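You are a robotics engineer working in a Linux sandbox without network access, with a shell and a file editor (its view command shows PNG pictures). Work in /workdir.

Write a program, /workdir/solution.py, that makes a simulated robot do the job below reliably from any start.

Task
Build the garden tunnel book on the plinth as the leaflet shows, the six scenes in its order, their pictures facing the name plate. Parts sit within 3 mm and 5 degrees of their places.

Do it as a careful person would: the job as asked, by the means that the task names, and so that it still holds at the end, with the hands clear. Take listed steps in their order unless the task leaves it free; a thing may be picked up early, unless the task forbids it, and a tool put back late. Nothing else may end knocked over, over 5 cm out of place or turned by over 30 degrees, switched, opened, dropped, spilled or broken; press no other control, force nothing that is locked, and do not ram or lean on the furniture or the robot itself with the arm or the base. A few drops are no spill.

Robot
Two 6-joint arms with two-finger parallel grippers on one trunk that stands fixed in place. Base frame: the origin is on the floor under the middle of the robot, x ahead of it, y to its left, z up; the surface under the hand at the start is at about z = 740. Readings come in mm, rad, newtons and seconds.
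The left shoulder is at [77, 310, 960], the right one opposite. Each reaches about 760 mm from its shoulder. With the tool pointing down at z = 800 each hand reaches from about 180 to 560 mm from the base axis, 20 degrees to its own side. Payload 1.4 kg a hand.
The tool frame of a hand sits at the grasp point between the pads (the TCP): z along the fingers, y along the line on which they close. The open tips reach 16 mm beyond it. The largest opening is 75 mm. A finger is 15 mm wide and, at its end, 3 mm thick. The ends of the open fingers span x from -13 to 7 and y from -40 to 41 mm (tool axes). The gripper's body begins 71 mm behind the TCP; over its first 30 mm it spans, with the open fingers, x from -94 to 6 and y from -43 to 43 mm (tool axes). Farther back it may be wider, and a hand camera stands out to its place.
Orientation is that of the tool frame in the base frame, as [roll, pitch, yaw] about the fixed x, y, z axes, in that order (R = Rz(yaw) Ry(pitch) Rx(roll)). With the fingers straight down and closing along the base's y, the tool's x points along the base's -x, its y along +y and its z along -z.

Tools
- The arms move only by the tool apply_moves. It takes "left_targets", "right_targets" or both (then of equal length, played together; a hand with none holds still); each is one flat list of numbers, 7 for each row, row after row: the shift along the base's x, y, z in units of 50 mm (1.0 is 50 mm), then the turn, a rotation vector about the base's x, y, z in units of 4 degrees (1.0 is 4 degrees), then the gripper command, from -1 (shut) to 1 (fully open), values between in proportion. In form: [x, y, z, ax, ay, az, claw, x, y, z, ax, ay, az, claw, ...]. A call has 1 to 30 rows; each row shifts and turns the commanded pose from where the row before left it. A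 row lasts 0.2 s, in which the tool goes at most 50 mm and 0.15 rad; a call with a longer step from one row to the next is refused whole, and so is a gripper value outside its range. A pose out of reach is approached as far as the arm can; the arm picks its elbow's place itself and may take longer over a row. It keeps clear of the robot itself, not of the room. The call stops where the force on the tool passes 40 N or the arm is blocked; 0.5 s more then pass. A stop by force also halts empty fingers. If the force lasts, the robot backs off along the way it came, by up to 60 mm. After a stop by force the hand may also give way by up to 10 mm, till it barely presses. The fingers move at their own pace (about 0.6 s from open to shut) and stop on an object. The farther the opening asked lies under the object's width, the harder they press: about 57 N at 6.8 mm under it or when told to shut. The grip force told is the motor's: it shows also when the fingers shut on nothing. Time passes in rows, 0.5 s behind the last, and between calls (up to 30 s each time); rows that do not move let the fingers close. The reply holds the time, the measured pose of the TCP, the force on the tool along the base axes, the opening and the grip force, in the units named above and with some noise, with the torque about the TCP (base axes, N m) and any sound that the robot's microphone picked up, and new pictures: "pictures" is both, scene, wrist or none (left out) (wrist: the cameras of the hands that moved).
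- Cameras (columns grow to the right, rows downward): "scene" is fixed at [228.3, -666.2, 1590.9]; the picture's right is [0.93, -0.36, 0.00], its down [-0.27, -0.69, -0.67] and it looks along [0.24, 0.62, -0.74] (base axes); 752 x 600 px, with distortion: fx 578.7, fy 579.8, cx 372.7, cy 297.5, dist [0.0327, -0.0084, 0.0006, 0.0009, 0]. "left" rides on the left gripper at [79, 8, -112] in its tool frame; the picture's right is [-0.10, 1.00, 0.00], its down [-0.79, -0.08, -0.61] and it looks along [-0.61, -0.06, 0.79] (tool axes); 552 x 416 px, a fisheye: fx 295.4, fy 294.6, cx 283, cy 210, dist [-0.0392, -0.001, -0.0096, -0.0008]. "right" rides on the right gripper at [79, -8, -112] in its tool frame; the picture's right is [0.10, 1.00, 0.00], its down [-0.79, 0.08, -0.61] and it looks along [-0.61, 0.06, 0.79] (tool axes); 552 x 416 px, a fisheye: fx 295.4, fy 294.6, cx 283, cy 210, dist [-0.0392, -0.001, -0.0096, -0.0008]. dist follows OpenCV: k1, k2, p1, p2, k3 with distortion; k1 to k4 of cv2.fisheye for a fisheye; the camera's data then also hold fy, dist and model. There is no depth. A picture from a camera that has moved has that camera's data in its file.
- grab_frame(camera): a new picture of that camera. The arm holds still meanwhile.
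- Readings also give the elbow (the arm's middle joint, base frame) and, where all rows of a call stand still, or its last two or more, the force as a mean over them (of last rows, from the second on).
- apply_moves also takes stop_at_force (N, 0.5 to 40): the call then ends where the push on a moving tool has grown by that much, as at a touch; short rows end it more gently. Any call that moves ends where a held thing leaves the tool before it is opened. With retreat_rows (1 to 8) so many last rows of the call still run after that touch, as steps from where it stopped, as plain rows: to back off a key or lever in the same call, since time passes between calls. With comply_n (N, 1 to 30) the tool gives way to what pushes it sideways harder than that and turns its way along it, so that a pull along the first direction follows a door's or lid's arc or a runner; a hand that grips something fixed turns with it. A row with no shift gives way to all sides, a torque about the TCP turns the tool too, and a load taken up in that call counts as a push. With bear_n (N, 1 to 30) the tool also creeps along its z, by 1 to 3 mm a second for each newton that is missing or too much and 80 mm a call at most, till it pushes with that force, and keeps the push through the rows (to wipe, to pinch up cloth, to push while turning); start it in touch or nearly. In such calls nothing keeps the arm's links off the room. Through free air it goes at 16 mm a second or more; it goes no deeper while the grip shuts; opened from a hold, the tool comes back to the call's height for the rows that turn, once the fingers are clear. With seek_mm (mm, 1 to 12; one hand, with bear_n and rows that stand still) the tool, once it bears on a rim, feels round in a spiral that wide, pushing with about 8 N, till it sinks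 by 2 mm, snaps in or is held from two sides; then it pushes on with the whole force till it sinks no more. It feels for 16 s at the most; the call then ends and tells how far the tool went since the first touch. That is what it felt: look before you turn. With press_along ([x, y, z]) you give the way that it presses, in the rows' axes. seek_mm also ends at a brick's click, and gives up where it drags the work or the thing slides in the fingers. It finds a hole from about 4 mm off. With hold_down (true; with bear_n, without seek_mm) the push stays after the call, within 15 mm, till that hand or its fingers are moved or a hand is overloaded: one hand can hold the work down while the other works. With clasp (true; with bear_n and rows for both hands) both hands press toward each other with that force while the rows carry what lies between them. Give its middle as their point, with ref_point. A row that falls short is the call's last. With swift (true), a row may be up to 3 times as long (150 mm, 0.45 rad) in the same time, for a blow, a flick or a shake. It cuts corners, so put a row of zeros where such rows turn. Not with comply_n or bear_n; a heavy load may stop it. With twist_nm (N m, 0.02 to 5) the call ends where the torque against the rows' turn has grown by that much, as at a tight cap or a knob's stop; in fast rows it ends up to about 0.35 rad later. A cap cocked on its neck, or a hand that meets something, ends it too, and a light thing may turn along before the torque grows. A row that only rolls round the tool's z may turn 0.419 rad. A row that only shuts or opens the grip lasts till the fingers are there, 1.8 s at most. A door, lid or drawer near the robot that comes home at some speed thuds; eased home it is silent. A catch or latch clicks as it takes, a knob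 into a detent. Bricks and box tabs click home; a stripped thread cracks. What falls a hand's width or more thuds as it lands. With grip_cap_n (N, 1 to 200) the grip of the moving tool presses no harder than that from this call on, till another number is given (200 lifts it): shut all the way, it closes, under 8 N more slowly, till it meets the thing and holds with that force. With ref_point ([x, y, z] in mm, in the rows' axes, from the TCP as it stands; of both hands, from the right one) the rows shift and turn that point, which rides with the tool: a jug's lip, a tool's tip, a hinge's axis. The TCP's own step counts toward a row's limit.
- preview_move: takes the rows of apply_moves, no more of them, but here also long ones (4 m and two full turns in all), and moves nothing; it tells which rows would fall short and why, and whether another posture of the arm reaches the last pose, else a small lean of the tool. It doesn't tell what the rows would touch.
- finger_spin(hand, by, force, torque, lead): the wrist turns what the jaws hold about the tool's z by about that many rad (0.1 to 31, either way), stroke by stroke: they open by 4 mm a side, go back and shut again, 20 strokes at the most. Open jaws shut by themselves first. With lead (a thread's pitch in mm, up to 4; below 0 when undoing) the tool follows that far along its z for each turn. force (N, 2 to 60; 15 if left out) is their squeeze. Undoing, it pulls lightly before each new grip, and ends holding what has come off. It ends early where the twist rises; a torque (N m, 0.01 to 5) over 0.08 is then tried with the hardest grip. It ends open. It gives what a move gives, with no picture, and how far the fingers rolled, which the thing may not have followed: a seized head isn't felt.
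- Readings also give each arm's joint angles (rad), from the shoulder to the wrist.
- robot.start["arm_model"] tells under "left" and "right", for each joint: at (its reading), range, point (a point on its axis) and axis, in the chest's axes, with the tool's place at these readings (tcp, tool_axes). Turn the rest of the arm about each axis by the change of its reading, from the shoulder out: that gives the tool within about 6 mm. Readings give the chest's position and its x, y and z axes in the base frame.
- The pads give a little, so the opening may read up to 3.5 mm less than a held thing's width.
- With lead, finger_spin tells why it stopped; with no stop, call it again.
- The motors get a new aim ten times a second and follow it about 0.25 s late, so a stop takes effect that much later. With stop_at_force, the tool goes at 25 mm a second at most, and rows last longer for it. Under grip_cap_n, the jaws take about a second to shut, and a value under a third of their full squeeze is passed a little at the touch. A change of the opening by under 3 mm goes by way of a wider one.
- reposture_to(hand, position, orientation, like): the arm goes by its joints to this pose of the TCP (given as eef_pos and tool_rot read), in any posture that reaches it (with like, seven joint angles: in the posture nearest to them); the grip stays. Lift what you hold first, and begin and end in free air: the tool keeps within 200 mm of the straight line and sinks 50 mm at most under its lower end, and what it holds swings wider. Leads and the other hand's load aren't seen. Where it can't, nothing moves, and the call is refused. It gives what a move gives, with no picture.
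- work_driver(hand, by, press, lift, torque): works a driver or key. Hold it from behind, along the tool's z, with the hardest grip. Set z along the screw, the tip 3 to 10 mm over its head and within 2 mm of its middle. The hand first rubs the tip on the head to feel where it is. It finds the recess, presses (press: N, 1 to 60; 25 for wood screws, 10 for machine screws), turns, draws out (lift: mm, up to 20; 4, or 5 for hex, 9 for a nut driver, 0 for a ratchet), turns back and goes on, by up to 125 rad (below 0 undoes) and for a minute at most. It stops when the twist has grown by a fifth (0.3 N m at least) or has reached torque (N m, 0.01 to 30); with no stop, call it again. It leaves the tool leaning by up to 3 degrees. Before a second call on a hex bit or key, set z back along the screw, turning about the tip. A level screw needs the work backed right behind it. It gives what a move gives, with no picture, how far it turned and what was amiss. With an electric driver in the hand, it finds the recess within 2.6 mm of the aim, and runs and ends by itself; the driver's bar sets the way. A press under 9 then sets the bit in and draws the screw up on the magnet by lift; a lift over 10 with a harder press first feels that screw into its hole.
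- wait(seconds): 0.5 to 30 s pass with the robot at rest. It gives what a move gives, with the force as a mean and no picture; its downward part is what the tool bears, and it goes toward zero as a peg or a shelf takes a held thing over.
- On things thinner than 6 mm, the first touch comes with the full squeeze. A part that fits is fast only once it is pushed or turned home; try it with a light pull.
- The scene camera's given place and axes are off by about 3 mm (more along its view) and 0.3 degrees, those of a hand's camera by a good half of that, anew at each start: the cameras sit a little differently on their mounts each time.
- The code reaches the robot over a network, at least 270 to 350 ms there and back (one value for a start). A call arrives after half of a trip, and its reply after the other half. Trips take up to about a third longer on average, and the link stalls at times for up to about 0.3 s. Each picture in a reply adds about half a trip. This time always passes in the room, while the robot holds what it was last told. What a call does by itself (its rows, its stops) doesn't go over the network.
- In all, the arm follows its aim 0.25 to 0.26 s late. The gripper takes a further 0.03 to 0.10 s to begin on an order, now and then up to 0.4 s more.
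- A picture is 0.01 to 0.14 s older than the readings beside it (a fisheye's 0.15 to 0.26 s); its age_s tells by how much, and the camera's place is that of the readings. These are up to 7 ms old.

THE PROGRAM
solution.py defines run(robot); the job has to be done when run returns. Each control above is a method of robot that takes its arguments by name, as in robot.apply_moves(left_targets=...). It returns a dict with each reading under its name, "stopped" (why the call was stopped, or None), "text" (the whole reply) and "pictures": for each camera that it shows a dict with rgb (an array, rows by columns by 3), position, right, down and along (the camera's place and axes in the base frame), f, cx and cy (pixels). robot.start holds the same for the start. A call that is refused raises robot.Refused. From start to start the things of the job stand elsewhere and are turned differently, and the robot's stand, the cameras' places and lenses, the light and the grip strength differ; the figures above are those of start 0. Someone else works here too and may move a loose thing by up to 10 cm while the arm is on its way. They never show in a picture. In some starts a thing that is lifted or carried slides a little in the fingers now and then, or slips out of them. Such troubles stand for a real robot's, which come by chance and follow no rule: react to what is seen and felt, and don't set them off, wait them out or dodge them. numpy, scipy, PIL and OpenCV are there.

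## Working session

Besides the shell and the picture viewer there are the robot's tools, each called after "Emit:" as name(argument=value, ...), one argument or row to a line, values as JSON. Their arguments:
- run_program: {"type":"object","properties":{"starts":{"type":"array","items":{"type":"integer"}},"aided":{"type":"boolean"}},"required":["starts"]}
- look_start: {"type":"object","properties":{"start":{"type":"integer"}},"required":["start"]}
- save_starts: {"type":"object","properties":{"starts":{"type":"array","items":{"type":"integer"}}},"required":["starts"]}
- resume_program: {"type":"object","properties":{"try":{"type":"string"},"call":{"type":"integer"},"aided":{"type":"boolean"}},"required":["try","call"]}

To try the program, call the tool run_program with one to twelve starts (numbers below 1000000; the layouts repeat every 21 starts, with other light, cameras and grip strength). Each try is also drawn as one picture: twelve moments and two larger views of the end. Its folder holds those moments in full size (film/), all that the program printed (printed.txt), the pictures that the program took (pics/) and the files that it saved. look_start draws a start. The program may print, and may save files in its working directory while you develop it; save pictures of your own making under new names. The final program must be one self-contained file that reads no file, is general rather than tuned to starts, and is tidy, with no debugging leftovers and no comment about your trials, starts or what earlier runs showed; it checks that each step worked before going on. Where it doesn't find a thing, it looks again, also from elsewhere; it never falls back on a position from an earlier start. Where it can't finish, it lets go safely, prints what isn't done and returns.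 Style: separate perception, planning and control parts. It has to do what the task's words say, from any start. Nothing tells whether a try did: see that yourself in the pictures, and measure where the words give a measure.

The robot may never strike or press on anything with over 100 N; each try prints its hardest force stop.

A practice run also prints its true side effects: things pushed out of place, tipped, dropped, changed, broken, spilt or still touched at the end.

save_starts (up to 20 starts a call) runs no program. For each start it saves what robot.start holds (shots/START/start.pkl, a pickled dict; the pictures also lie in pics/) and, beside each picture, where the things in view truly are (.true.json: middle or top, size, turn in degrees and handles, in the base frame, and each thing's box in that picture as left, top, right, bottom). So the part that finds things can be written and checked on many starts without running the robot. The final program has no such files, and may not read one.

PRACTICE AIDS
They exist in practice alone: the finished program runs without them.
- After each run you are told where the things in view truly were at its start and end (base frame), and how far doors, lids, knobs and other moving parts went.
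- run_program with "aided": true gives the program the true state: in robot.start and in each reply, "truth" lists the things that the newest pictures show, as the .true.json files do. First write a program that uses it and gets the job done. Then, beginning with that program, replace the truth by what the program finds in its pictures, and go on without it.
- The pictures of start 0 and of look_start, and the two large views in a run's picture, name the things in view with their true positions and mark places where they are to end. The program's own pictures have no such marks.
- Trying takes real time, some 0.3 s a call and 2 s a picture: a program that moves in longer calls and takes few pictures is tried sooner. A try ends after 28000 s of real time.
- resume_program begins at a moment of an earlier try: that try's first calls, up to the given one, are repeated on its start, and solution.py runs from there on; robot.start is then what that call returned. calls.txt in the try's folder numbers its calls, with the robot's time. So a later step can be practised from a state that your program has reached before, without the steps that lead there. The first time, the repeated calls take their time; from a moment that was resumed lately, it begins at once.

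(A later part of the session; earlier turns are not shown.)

Emit:
run_program(
  starts=[123,136,140,141,88,90,93,91,84,114,117,64],
)

```text
start 123: the program ran to its end; ended at 602 s after 357 calls; force stops 0; side effects: none; picture: runs/034_start123/film.png
truly, at the start (base frame, mm): weighted plinth middle [491.0, -69.0, 753.0], turned 10.0 degrees; grooved wall middle [560.0, 333.0, 799.0], turned -98.0 degrees; grooved wall middle [552.0, 278.0, 799.0], turned -98.0 degrees; blue sky scene middle [603.0, 153.0, 786.0], turned -98.0 degrees; yellow cottage scene middle [516.0, 166.0, 786.0], turned -98.0 degrees; green fence scene middle [472.0, 172.0, 786.0], turned -98.0 degrees; purple vine scene middle [510.0, -246.0, 786.0], turned -89.0 degrees; pink blossom scene middle [559.0, 160.0, 786.0], turned -98.0 degrees; cream arch scene middle [576.0, -244.0, 786.0], turned -89.0 degrees; pergola roof middle [471.0, -445.0, 760.0], turned 140.0 degrees; gold crest middle [626.0, -373.0, 772.0], turned -89.0 degrees; board for walls and scenes middle [545.0, 232.0, 751.0], turned -98.0 degrees; board for roof and scenes middle [558.0, -316.0, 750.0], turned -89.0 degrees
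truly, at the end (base frame, mm): weighted plinth middle [326.0, 0.0, 753.0], turned -47.0 degrees; grooved wall middle [360.0, -36.0, 802.0], turned 133.0 degrees; grooved wall middle [292.0, 37.0, 802.0], turned -47.0 degrees; blue sky scene middle [356.0, 27.0, 803.0], turned -47.0 degrees; yellow cottage scene middle [343.0, 16.0, 803.0], turned -47.0 degrees; green fence scene middle [332.0, 5.0, 803.0], turned -47.0 degrees; purple vine scene middle [320.0, -6.0, 803.0], turned -47.0 degrees; pink blossom scene middle [308.0, -16.0, 803.0], turned -47.0 degrees; cream arch scene middle [296.0, -27.0, 803.0], turned -47.0 degrees; pergola roof middle [326.0, 1.0, 853.0], turned -47.0 degrees; gold crest middle [326.0, 0.0, 871.0], turned -47.0 degrees; board for roof and scenes middle [557.0, -317.0, 750.0], turned -89.0 degrees; board for walls and scenes middle [545.0, 232.0, 751.0], turned -98.0 degrees

start 136: the program ran to its end; ended at 637 s after 377 calls; force stops 0; side effects: none; picture: runs/034_start136/film.png
truly, at the start (base frame, mm): weighted plinth middle [428.0, 11.0, 753.0], turned -93.0 degrees; grooved wall middle [536.0, 380.0, 799.0], turned -89.0 degrees; grooved wall middle [536.0, 325.0, 799.0], turned -89.0 degrees; blue sky scene middle [606.0, 210.0, 786.0], turned -89.0 degrees; yellow cottage scene middle [518.0, 209.0, 786.0], turned -89.0 degrees; green fence scene middle [474.0, 208.0, 786.0], turned -89.0 degrees; purple vine scene middle [484.0, -198.0, 786.0], turned -90.0 degrees; pink blossom scene middle [562.0, 209.0, 786.0], turned -89.0 degrees; cream arch scene middle [550.0, -198.0, 786.0], turned -90.0 degrees; pergola roof middle [393.0, -217.0, 756.0], turned -84.0 degrees; gold crest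 middle [596.0, -328.0, 772.0], turned -90.0 degrees; board for walls and scenes middle [537.0, 279.0, 751.0], turned -89.0 degrees; board for roof and scenes middle [530.0, -270.0, 750.0], turned -90.0 degrees
truly, at the end (base frame, mm): weighted plinth middle [329.0, 6.0, 753.0], turned -46.0 degrees; grooved wall middle [364.0, -29.0, 802.0], turned 134.0 degrees; grooved wall middle [295.0, 42.0, 802.0], turned -46.0 degrees; blue sky scene middle [359.0, 33.0, 803.0], turned -46.0 degrees; yellow cottage scene middle [347.0, 22.0, 803.0], turned -46.0 degrees; green fence scene middle [335.0, 11.0, 803.0], turned -46.0 degrees; purple vine scene middle [324.0, 0.0, 803.0], turned -46.0 degrees; pink blossom scene middle [313.0, -11.0, 803.0], turned -46.0 degrees; cream arch scene middle [301.0, -22.0, 803.0], turned -46.0 degrees; pergola roof middle [329.0, 6.0, 853.0], turned 134.0 degrees; gold crest middle [330.0, 6.0, 871.0], turned -46.0 degrees; board for walls and scenes middle [536.0, 279.0, 751.0], turned -89.0 degrees; board for roof and scenes middle [530.0, -270.0, 750.0], turned -90.0 degrees

start 140: the program ran to its end; ended at 653 s after 382 calls; force stops 0; side effects: none; picture: runs/034_start140/film.png
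truly, at the start (base frame, mm): weighted plinth middle [497.0, 103.0, 753.0], turned 43.0 degrees; grooved wall middle [523.0, 481.0, 799.0], turned -89.0 degrees; grooved wall middle [524.0, 426.0, 799.0], turned -89.0 degrees; blue sky scene middle [594.0, 311.0, 786.0], turned -89.0 degrees; yellow cottage scene middle [506.0, 310.0, 786.0], turned -89.0 degrees; green fence scene middle [462.0, 309.0, 786.0], turned -89.0 degrees; purple vine scene middle [478.0, -103.0, 786.0], turned -84.0 degrees; pink blossom scene middle [550.0, 310.0, 786.0], turned -89.0 degrees; cream arch scene middle [544.0, -96.0, 786.0], turned -84.0 degrees; pergola roof middle [495.0, -281.0, 760.0], turned 112.0 degrees; gold crest middle [603.0, -221.0, 772.0], turned -84.0 degrees; board for walls and scenes middle [524.0, 380.0, 751.0], turned -89.0 degrees; board for roof and scenes middle [532.0, -170.0, 750.0], turned -84.0 degrees
truly, at the end (base frame, mm): weighted plinth middle [322.0, 101.0, 753.0], turned -47.0 degrees; grooved wall middle [356.0, 65.0, 802.0], turned 133.0 degrees; grooved wall middle [288.0, 137.0, 802.0], turned -47.0 degrees; blue sky scene middle [350.0, 128.0, 803.0], turned -47.0 degrees; yellow cottage scene middle [339.0, 117.0, 803.0], turned -47.0 degrees; green fence scene middle [327.0, 107.0, 803.0], turned -47.0 degrees; purple vine scene middle [316.0, 96.0, 803.0], turned -47.0 degrees; pink blossom scene middle [305.0, 83.0, 803.0], turned -47.0 degrees; cream arch scene middle [293.0, 74.0, 803.0], turned -47.0 degrees; pergola roof middle [322.0, 100.0, 853.0], turned -47.0 degrees; gold crest middle [322.0, 101.0, 871.0], turned -47.0 degrees; board for walls and scenes middle [524.0, 380.0, 751.0], turned -89.0 degrees; board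 for roof and scenes middle [532.0, -170.0, 750.0], turned -84.0 degrees
[3/49] the first wall's place has been moved

start 141: the program ran to its end; ended at 655 s after 380 calls; force stops 0; side effects: none; picture: runs/034_start141/film.png
truly, at the start (base frame, mm): weighted plinth middle [350.0, 97.0, 753.0], turned 113.0 degrees; grooved wall middle [552.0, 486.0, 799.0], turned -104.0 degrees; grooved wall middle [538.0, 432.0, 799.0], turned -104.0 degrees; blue sky scene middle [575.0, 303.0, 786.0], turned -104.0 degrees; yellow cottage scene middle [490.0, 325.0, 786.0], turned -104.0 degrees; green fence scene middle [448.0, 335.0, 786.0], turned -104.0 degrees; purple vine scene middle [499.0, -100.0, 786.0], turned -84.0 degrees; pink blossom scene middle [533.0, 314.0, 786.0], turned -104.0 degrees; cream arch scene middle [564.0, -94.0, 786.0], turned -84.0 degrees; pergola roof middle [471.0, -263.0, 760.0], turned -168.0 degrees; gold crest middle [624.0, -218.0, 772.0], turned -84.0 degrees; board for walls and scenes middle [527.0, 387.0, 751.0], turned -104.0 degrees; board for roof and scenes middle [552.0, -167.0, 750.0], turned -84.0 degrees
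truly, at the end (base frame, mm): weighted plinth middle [323.0, 8.0, 753.0], turned 132.0 degrees; grooved wall middle [290.0, 45.0, 802.0], turned -48.0 degrees; grooved wall middle [356.0, -29.0, 802.0], turned 132.0 degrees; blue sky scene middle [293.0, -19.0, 803.0], turned 132.0 degrees; yellow cottage scene middle [305.0, -9.0, 803.0], turned 132.0 degrees; green fence scene middle [317.0, 1.0, 803.0], turned 132.0 degrees; purple vine scene middle [329.0, 13.0, 803.0], turned 132.0 degrees; pink blossom scene middle [341.0, 23.0, 803.0], turned 132.0 degrees; cream arch scene middle [353.0, 34.0, 803.0], turned 132.0 degrees; pergola roof middle [323.0, 8.0, 853.0], turned -48.0 degrees; gold crest middle [322.0, 8.0, 871.0], turned 132.0 degrees; board for walls and scenes middle [527.0, 387.0, 751.0], turned -105.0 degrees; board for roof and scenes middle [550.0, -168.0, 750.0], turned -85.0 degrees
[10/289] the cream has not gone in

start 88: the program ran to its end; ended at 619 s after 360 calls; force stops 0; side effects: none; picture: runs/034_start88/film.png
truly, at the start (base frame, mm): weighted plinth middle [455.0, 12.0, 753.0], turned 131.0 degrees; grooved wall middle [549.0, 375.0, 799.0], turned -94.0 degrees; grooved wall middle [545.0, 320.0, 799.0], turned -94.0 degrees; blue sky scene middle [605.0, 199.0, 786.0], turned -94.0 degrees; yellow cottage scene middle [517.0, 205.0, 786.0], turned -94.0 degrees; green fence scene middle [473.0, 208.0, 786.0], turned -94.0 degrees; purple vine scene middle [480.0, -209.0, 786.0], turned -82.0 degrees; pink blossom scene middle [561.0, 202.0, 786.0], turned -94.0 degrees; cream arch scene middle [545.0, -199.0, 786.0], turned -82.0 degrees; pergola roof middle [462.0, -389.0, 760.0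], turned -146.0 degrees; gold crest middle [610.0, -321.0, 772.0], turned -82.0 degrees; board for walls and scenes middle [542.0, 274.0, 751.0], turned -94.0 degrees; board for roof and scenes middle [536.0, -273.0, 750.0], turned -82.0 degrees
truly, at the end (base frame, mm): weighted plinth middle [322.0, 7.0, 753.0], turned 133.0 degrees; grooved wall middle [288.0, 43.0, 802.0], turned -47.0 degrees; grooved wall middle [356.0, -29.0, 802.0], turned 133.0 degrees; blue sky scene middle [293.0, -20.0, 803.0], turned 134.0 degrees; yellow cottage scene middle [304.0, -9.0, 803.0], turned 133.0 degrees; green fence scene middle [316.0, 1.0, 803.0], turned 133.0 degrees; purple vine scene middle [327.0, 13.0, 803.0], turned 133.0 degrees; pink blossom scene middle [339.0, 23.0, 803.0], turned 133.0 degrees; cream arch scene middle [351.0, 35.0, 803.0], turned 134.0 degrees; pergola roof middle [323.0, 8.0, 853.0], turned -47.0 degrees; gold crest middle [323.0, 8.0, 871.0], turned 133.0 degrees; board for roof and scenes middle [536.0, -273.0, 750.0], turned -82.0 degrees; board for walls and scenes middle [542.0, 274.0, 751.0], turned -94.0 degrees

start 90: the program ran to its end; ended at 620 s after 365 calls; force stops 0; side effects: none; picture: runs/034_start90/film.png
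truly, at the start (base frame, mm): weighted plinth middle [493.0, 85.0, 753.0], turned -9.0 degrees; grooved wall middle [525.0, 428.0, 799.0], turned -90.0 degrees; grooved wall middle [525.0, 373.0, 799.0], turned -90.0 degrees; blue sky scene middle [594.0, 257.0, 786.0], turned -90.0 degrees; yellow cottage scene middle [506.0, 256.0, 786.0], turned -90.0 degrees; green fence scene middle [462.0, 256.0, 786.0], turned -90.0 degrees; purple vine scene middle [492.0, -136.0, 786.0], turned -87.0 degrees; pink blossom scene middle [550.0, 257.0, 786.0], turned -90.0 degrees; cream arch scene middle [558.0, -133.0, 786.0], turned -87.0 degrees; pergola roof middle [455.0, -338.0, 760.0], turned -57.0 degrees; gold crest middle [610.0, -260.0, 772.0], turned -87.0 degrees; board for roof and scenes middle [542.0, -205.0, 750.0], turned -87.0 degrees; board for walls and scenes middle [525.0, 326.0, 751.0], turned -90.0 degrees
truly, at the end (base frame, mm): weighted plinth middle [323.0, 5.0, 753.0], turned -48.0 degrees; grooved wall middle [356.0, -32.0, 802.0], turned 132.0 degrees; grooved wall middle [289.0, 42.0, 802.0], turned -48.0 degrees; blue sky scene middle [353.0, 32.0, 803.0], turned -48.0 degrees; yellow cottage scene middle [341.0, 20.0, 803.0], turned -48.0 degrees; green fence scene middle [328.0, 10.0, 803.0], turned -48.0 degrees; purple vine scene middle [318.0, 0.0, 803.0], turned -48.0 degrees; pink blossom scene middle [305.0, -11.0, 803.0], turned -48.0 degrees; cream arch scene middle [294.0, -22.0, 803.0], turned -48.0 degrees; pergola roof middle [322.0, 5.0, 853.0], turned 132.0 degrees; gold crest middle [322.0, 5.0, 871.0], turned -48.0 degrees; board for walls and scenes middle [525.0, 326.0, 751.0], turned -90.0 degrees; board for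 roof and scenes middle [541.0, -206.0, 750.0], turned -87.0 degrees
[1/16] the plinth has been moved

start 93: the program ran to its end; ended at 675 s after 372 calls; force stops 0; side effects: none; picture: runs/034_start93/film.png
truly, at the start (base frame, mm): weighted plinth middle [414.0, 76.0, 753.0], turned -31.0 degrees; grooved wall middle [551.0, 424.0, 799.0], turned -94.0 degrees; grooved wall middle [547.0, 369.0, 799.0], turned -94.0 degrees; blue sky scene middle [608.0, 249.0, 786.0], turned -94.0 degrees; yellow cottage scene middle [520.0, 254.0, 786.0], turned -94.0 degrees; green fence scene middle [476.0, 257.0, 786.0], turned -94.0 degrees; purple vine scene middle [467.0, -159.0, 786.0], turned -75.0 degrees; pink blossom scene middle [564.0, 251.0, 786.0], turned -94.0 degrees; cream arch scene middle [530.0, -141.0, 786.0], turned -75.0 degrees; pergola roof middle [506.0, -369.0, 759.0], turned -102.0 degrees; gold crest middle [610.0, -254.0, 772.0], turned -75.0 degrees; board for walls and scenes middle [544.0, 323.0, 751.0], turned -94.0 degrees; board for roof and scenes middle [531.0, -216.0, 750.0], turned -75.0 degrees
truly, at the end (base frame, mm): weighted plinth middle [325.0, 1.0, 753.0], turned -48.0 degrees; grooved wall middle [358.0, -36.0, 802.0], turned 132.0 degrees; grooved wall middle [292.0, 38.0, 802.0], turned -48.0 degrees; blue sky scene middle [355.0, 28.0, 803.0], turned -48.0 degrees; yellow cottage scene middle [343.0, 17.0, 803.0], turned -48.0 degrees; green fence scene middle [331.0, 6.0, 803.0], turned -48.0 degrees; purple vine scene middle [319.0, -5.0, 803.0], turned -48.0 degrees; pink blossom scene middle [306.0, -14.0, 803.0], turned -48.0 degrees; cream arch scene middle [295.0, -26.0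, 803.0], turned -48.0 degrees; pergola roof middle [324.0, 1.0, 853.0], turned 132.0 degrees; gold crest middle [324.0, 1.0, 871.0], turned -48.0 degrees; board for walls and scenes middle [545.0, 323.0, 751.0], turned -94.0 degrees; board for roof and scenes middle [531.0, -216.0, 750.0], turned -75.0 degrees
[11/294] the fingers have missed the roof

start 91: the program ran to its end; ended at 623 s after 361 calls; force stops 0; side effects: none; picture: runs/034_start91/film.png
truly, at the start (base frame, mm): weighted plinth middle [371.0, 36.0, 753.0], turned -5.0 degrees; grooved wall middle [525.0, 399.0, 799.0], turned -90.0 degrees; grooved wall middle [524.0, 344.0, 799.0], turned -90.0 degrees; blue sky scene middle [592.0, 227.0, 786.0], turned -90.0 degrees; yellow cottage scene middle [504.0, 228.0, 786.0], turned -90.0 degrees; green fence scene middle [460.0, 228.0, 786.0], turned -90.0 degrees; purple vine scene middle [475.0, -143.0, 786.0], turned -79.0 degrees; pink blossom scene middle [548.0, 227.0, 786.0], turned -90.0 degrees; cream arch scene middle [540.0, -130.0, 786.0], turned -79.0 degrees; pergola roof middle [515.0, -296.0, 760.0], turned 66.0 degrees; gold crest middle [611.0, -249.0, 772.0], turned -79.0 degrees; board for walls and scenes middle [524.0, 297.0, 751.0], turned -90.0 degrees; board for roof and scenes middle [535.0, -205.0, 750.0], turned -79.0 degrees
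truly, at the end (base frame, mm): weighted plinth middle [323.0, 5.0, 753.0], turned -48.0 degrees; grooved wall middle [356.0, -31.0, 802.0], turned 132.0 degrees; grooved wall middle [290.0, 43.0, 802.0], turned -48.0 degrees; blue sky scene middle [352.0, 33.0, 803.0], turned -48.0 degrees; yellow cottage scene middle [341.0, 22.0, 803.0], turned -48.0 degrees; green fence scene middle [329.0, 11.0, 803.0], turned -48.0 degrees; purple vine scene middle [316.0, 1.0, 803.0], turned -48.0 degrees; pink blossom scene middle [306.0, -11.0, 803.0], turned -49.0 degrees; cream arch scene middle [293.0, -20.0, 803.0], turned -48.0 degrees; pergola roof middle [323.0, 5.0, 853.0], turned -48.0 degrees; gold crest middle [322.0, 5.0, 871.0], turned -48.0 degrees; board for walls and scenes middle [524.0, 297.0, 751.0], turned -90.0 degrees; board for roof and scenes middle [534.0, -206.0, 750.0], turned -79.0 degrees

start 84: the program ran to its end; ended at 622 s after 365 calls; force stops 0; side effects: none; picture: runs/034_start84/film.png
truly, at the start (base frame, mm): weighted plinth middle [371.0, -4.0, 753.0], turned 120.0 degrees; grooved wall middle [535.0, 379.0, 799.0], turned -90.0 degrees; grooved wall middle [535.0, 324.0, 799.0], turned -90.0 degrees; blue sky scene middle [604.0, 207.0, 786.0], turned -90.0 degrees; yellow cottage scene middle [516.0, 208.0, 786.0], turned -90.0 degrees; green fence scene middle [472.0, 208.0, 786.0], turned -90.0 degrees; purple vine scene middle [481.0, -215.0, 786.0], turned -77.0 degrees; pink blossom scene middle [560.0, 208.0, 786.0], turned -90.0 degrees; cream arch scene middle [545.0, -200.0, 786.0], turned -77.0 degrees; pergola roof middle [468.0, -382.0, 760.0], turned 116.0 degrees; gold crest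 middle [620.0, -315.0, 772.0], turned -77.0 degrees; board for walls and scenes middle [535.0, 278.0, 751.0], turned -90.0 degrees; board for roof and scenes middle [542.0, -274.0, 750.0], turned -77.0 degrees
truly, at the end (base frame, mm): weighted plinth middle [325.0, 3.0, 753.0], turned 133.0 degrees; grooved wall middle [292.0, 40.0, 802.0], turned -47.0 degrees; grooved wall middle [359.0, -33.0, 802.0], turned 132.0 degrees; blue sky scene middle [296.0, -23.0, 803.0], turned 132.0 degrees; yellow cottage scene middle [308.0, -13.0, 803.0], turned 132.0 degrees; green fence scene middle [320.0, -2.0, 803.0], turned 132.0 degrees; purple vine scene middle [331.0, 9.0, 803.0], turned 132.0 degrees; pink blossom scene middle [343.0, 20.0, 803.0], turned 133.0 degrees; cream arch scene middle [355.0, 31.0, 803.0], turned 133.0 degrees; pergola roof middle [325.0, 4.0, 853.0], turned 133.0 degrees; gold crest middle [325.0, 4.0, 871.0], turned 133.0 degrees; board for walls and scenes middle [535.0, 278.0, 751.0], turned -90.0 degrees; board for roof and scenes middle [542.0, -274.0, 750.0], turned -77.0 degrees

start 114: the program ran to its end; ended at 640 s after 372 calls; force stops 0; side effects: none; picture: runs/034_start114/film.png
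truly, at the start (base frame, mm): weighted plinth middle [414.0, 76.0, 753.0], turned -31.0 degrees; grooved wall middle [551.0, 424.0, 799.0], turned -94.0 degrees; grooved wall middle [547.0, 369.0, 799.0], turned -94.0 degrees; blue sky scene middle [608.0, 249.0, 786.0], turned -94.0 degrees; yellow cottage scene middle [520.0, 254.0, 786.0], turned -94.0 degrees; green fence scene middle [476.0, 257.0, 786.0], turned -94.0 degrees; purple vine scene middle [467.0, -159.0, 786.0], turned -75.0 degrees; pink blossom scene middle [564.0, 251.0, 786.0], turned -94.0 degrees; cream arch scene middle [530.0, -141.0, 786.0], turned -75.0 degrees; pergola roof middle [506.0, -369.0, 759.0], turned -102.0 degrees; gold crest middle [610.0, -254.0, 772.0], turned -75.0 degrees; board for roof and scenes middle [531.0, -216.0, 750.0], turned -75.0 degrees; board for walls and scenes middle [544.0, 323.0, 751.0], turned -94.0 degrees
truly, at the end (base frame, mm): weighted plinth middle [325.0, 1.0, 753.0], turned -48.0 degrees; grooved wall middle [358.0, -36.0, 802.0], turned 132.0 degrees; grooved wall middle [292.0, 38.0, 802.0], turned -48.0 degrees; blue sky scene middle [354.0, 28.0, 803.0], turned -48.0 degrees; yellow cottage scene middle [343.0, 17.0, 803.0], turned -49.0 degrees; green fence scene middle [332.0, 5.0, 803.0], turned -48.0 degrees; purple vine scene middle [320.0, -4.0, 803.0], turned -48.0 degrees; pink blossom scene middle [308.0, -16.0, 803.0], turned -48.0 degrees; cream arch scene middle [295.0, -26.0, 803.0], turned -48.0 degrees; pergola roof middle [325.0, 0.0, 853.0], turned 132.0 degrees; gold crest middle [325.0, 0.0, 871.0], turned -48.0 degrees; board for walls and scenes middle [544.0, 323.0, 751.0], turned -94.0 degrees; board for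 roof and scenes middle [530.0, -216.0, 750.0], turned -75.0 degrees

start 117: the program ran to its end; ended at 635 s after 367 calls; force stops 0; side effects: none; picture: runs/034_start117/film.png
truly, at the start (base frame, mm): weighted plinth middle [487.0, 52.0, 753.0], turned 15.0 degrees; grooved wall middle [545.0, 427.0, 799.0], turned -91.0 degrees; grooved wall middle [544.0, 372.0, 799.0], turned -91.0 degrees; blue sky scene middle [611.0, 254.0, 786.0], turned -91.0 degrees; yellow cottage scene middle [523.0, 256.0, 786.0], turned -91.0 degrees; green fence scene middle [479.0, 256.0, 786.0], turned -91.0 degrees; purple vine scene middle [499.0, -164.0, 786.0], turned -85.0 degrees; pink blossom scene middle [567.0, 255.0, 786.0], turned -91.0 degrees; cream arch scene middle [565.0, -159.0, 786.0], turned -85.0 degrees; pergola roof middle [428.0, -313.0, 757.0], turned 179.0 degrees; gold crest middle [622.0, -285.0, 772.0], turned -85.0 degrees; board for walls and scenes middle [543.0, 325.0, 751.0], turned -91.0 degrees; board for roof and scenes middle [551.0, -232.0, 750.0], turned -85.0 degrees
truly, at the end (base frame, mm): weighted plinth middle [322.0, 8.0, 753.0], turned -48.0 degrees; grooved wall middle [355.0, -28.0, 802.0], turned 132.0 degrees; grooved wall middle [289.0, 45.0, 802.0], turned -48.0 degrees; blue sky scene middle [351.0, 36.0, 803.0], turned -48.0 degrees; yellow cottage scene middle [339.0, 25.0, 803.0], turned -47.0 degrees; green fence scene middle [327.0, 14.0, 803.0], turned -48.0 degrees; purple vine scene middle [316.0, 3.0, 803.0], turned -48.0 degrees; pink blossom scene middle [304.0, -8.0, 803.0], turned -48.0 degrees; cream arch scene middle [292.0, -19.0, 803.0], turned -48.0 degrees; pergola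 roof middle [322.0, 9.0, 853.0], turned 132.0 degrees; gold crest middle [322.0, 9.0, 871.0], turned -48.0 degrees; board for walls and scenes middle [544.0, 325.0, 751.0], turned -91.0 degrees; board for roof and scenes middle [551.0, -233.0, 750.0], turned -86.0 degrees

start 64: the program ran to its end; ended at 660 s after 376 calls; force stops 0; side effects: none; picture: runs/034_start64/film.png
truly, at the start (base frame, mm): weighted plinth middle [354.0, 89.0, 753.0], turned -104.0 degrees; grooved wall middle [543.0, 489.0, 799.0], turned -92.0 degrees; grooved wall middle [541.0, 434.0, 799.0], turned -92.0 degrees; blue sky scene middle [604.0, 315.0, 786.0], turned -92.0 degrees; yellow cottage scene middle [516.0, 319.0, 786.0], turned -92.0 degrees; green fence scene middle [472.0, 320.0, 786.0], turned -92.0 degrees; purple vine scene middle [489.0, -94.0, 786.0], turned -92.0 degrees; pink blossom scene middle [560.0, 317.0, 786.0], turned -92.0 degrees; cream arch scene middle [555.0, -97.0, 786.0], turned -92.0 degrees; pergola roof middle [457.0, -283.0, 760.0], turned -147.0 degrees; gold crest middle [597.0, -228.0, 772.0], turned -92.0 degrees; board for walls and scenes middle [539.0, 388.0, 751.0], turned -92.0 degrees; board for roof and scenes middle [533.0, -168.0, 750.0], turned -92.0 degrees
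truly, at the end (base frame, mm): weighted plinth middle [307.0, 2.0, 753.0], turned -51.0 degrees; grooved wall middle [339.0, -36.0, 802.0], turned 129.0 degrees; grooved wall middle [276.0, 41.0, 802.0], turned -51.0 degrees; blue sky scene middle [339.0, 27.0, 803.0], turned -51.0 degrees; yellow cottage scene middle [326.0, 18.0, 803.0], turned -51.0 degrees; green fence scene middle [314.0, 7.0, 803.0], turned -51.0 degrees; purple vine scene middle [301.0, -2.0, 803.0], turned -51.0 degrees; pink blossom scene middle [289.0, -12.0, 803.0], turned -51.0 degrees; cream arch scene middle [277.0, -22.0, 803.0], turned -51.0 degrees; pergola roof middle [308.0, 3.0, 853.0], turned 129.0 degrees; gold crest middle [308.0, 3.0, 871.0], turned -51.0 degrees; board for walls and scenes middle [539.0, 388.0, 751.0], turned -92.0 degrees; board for roof and scenes middle [532.0, -168.0, 750.0], turned -92.0 degrees
[1/25] the left arm has stopped: stopped in row 14 (left hand): the held thing left the tool; the commanded
[1/27] the plinth has been moved
```

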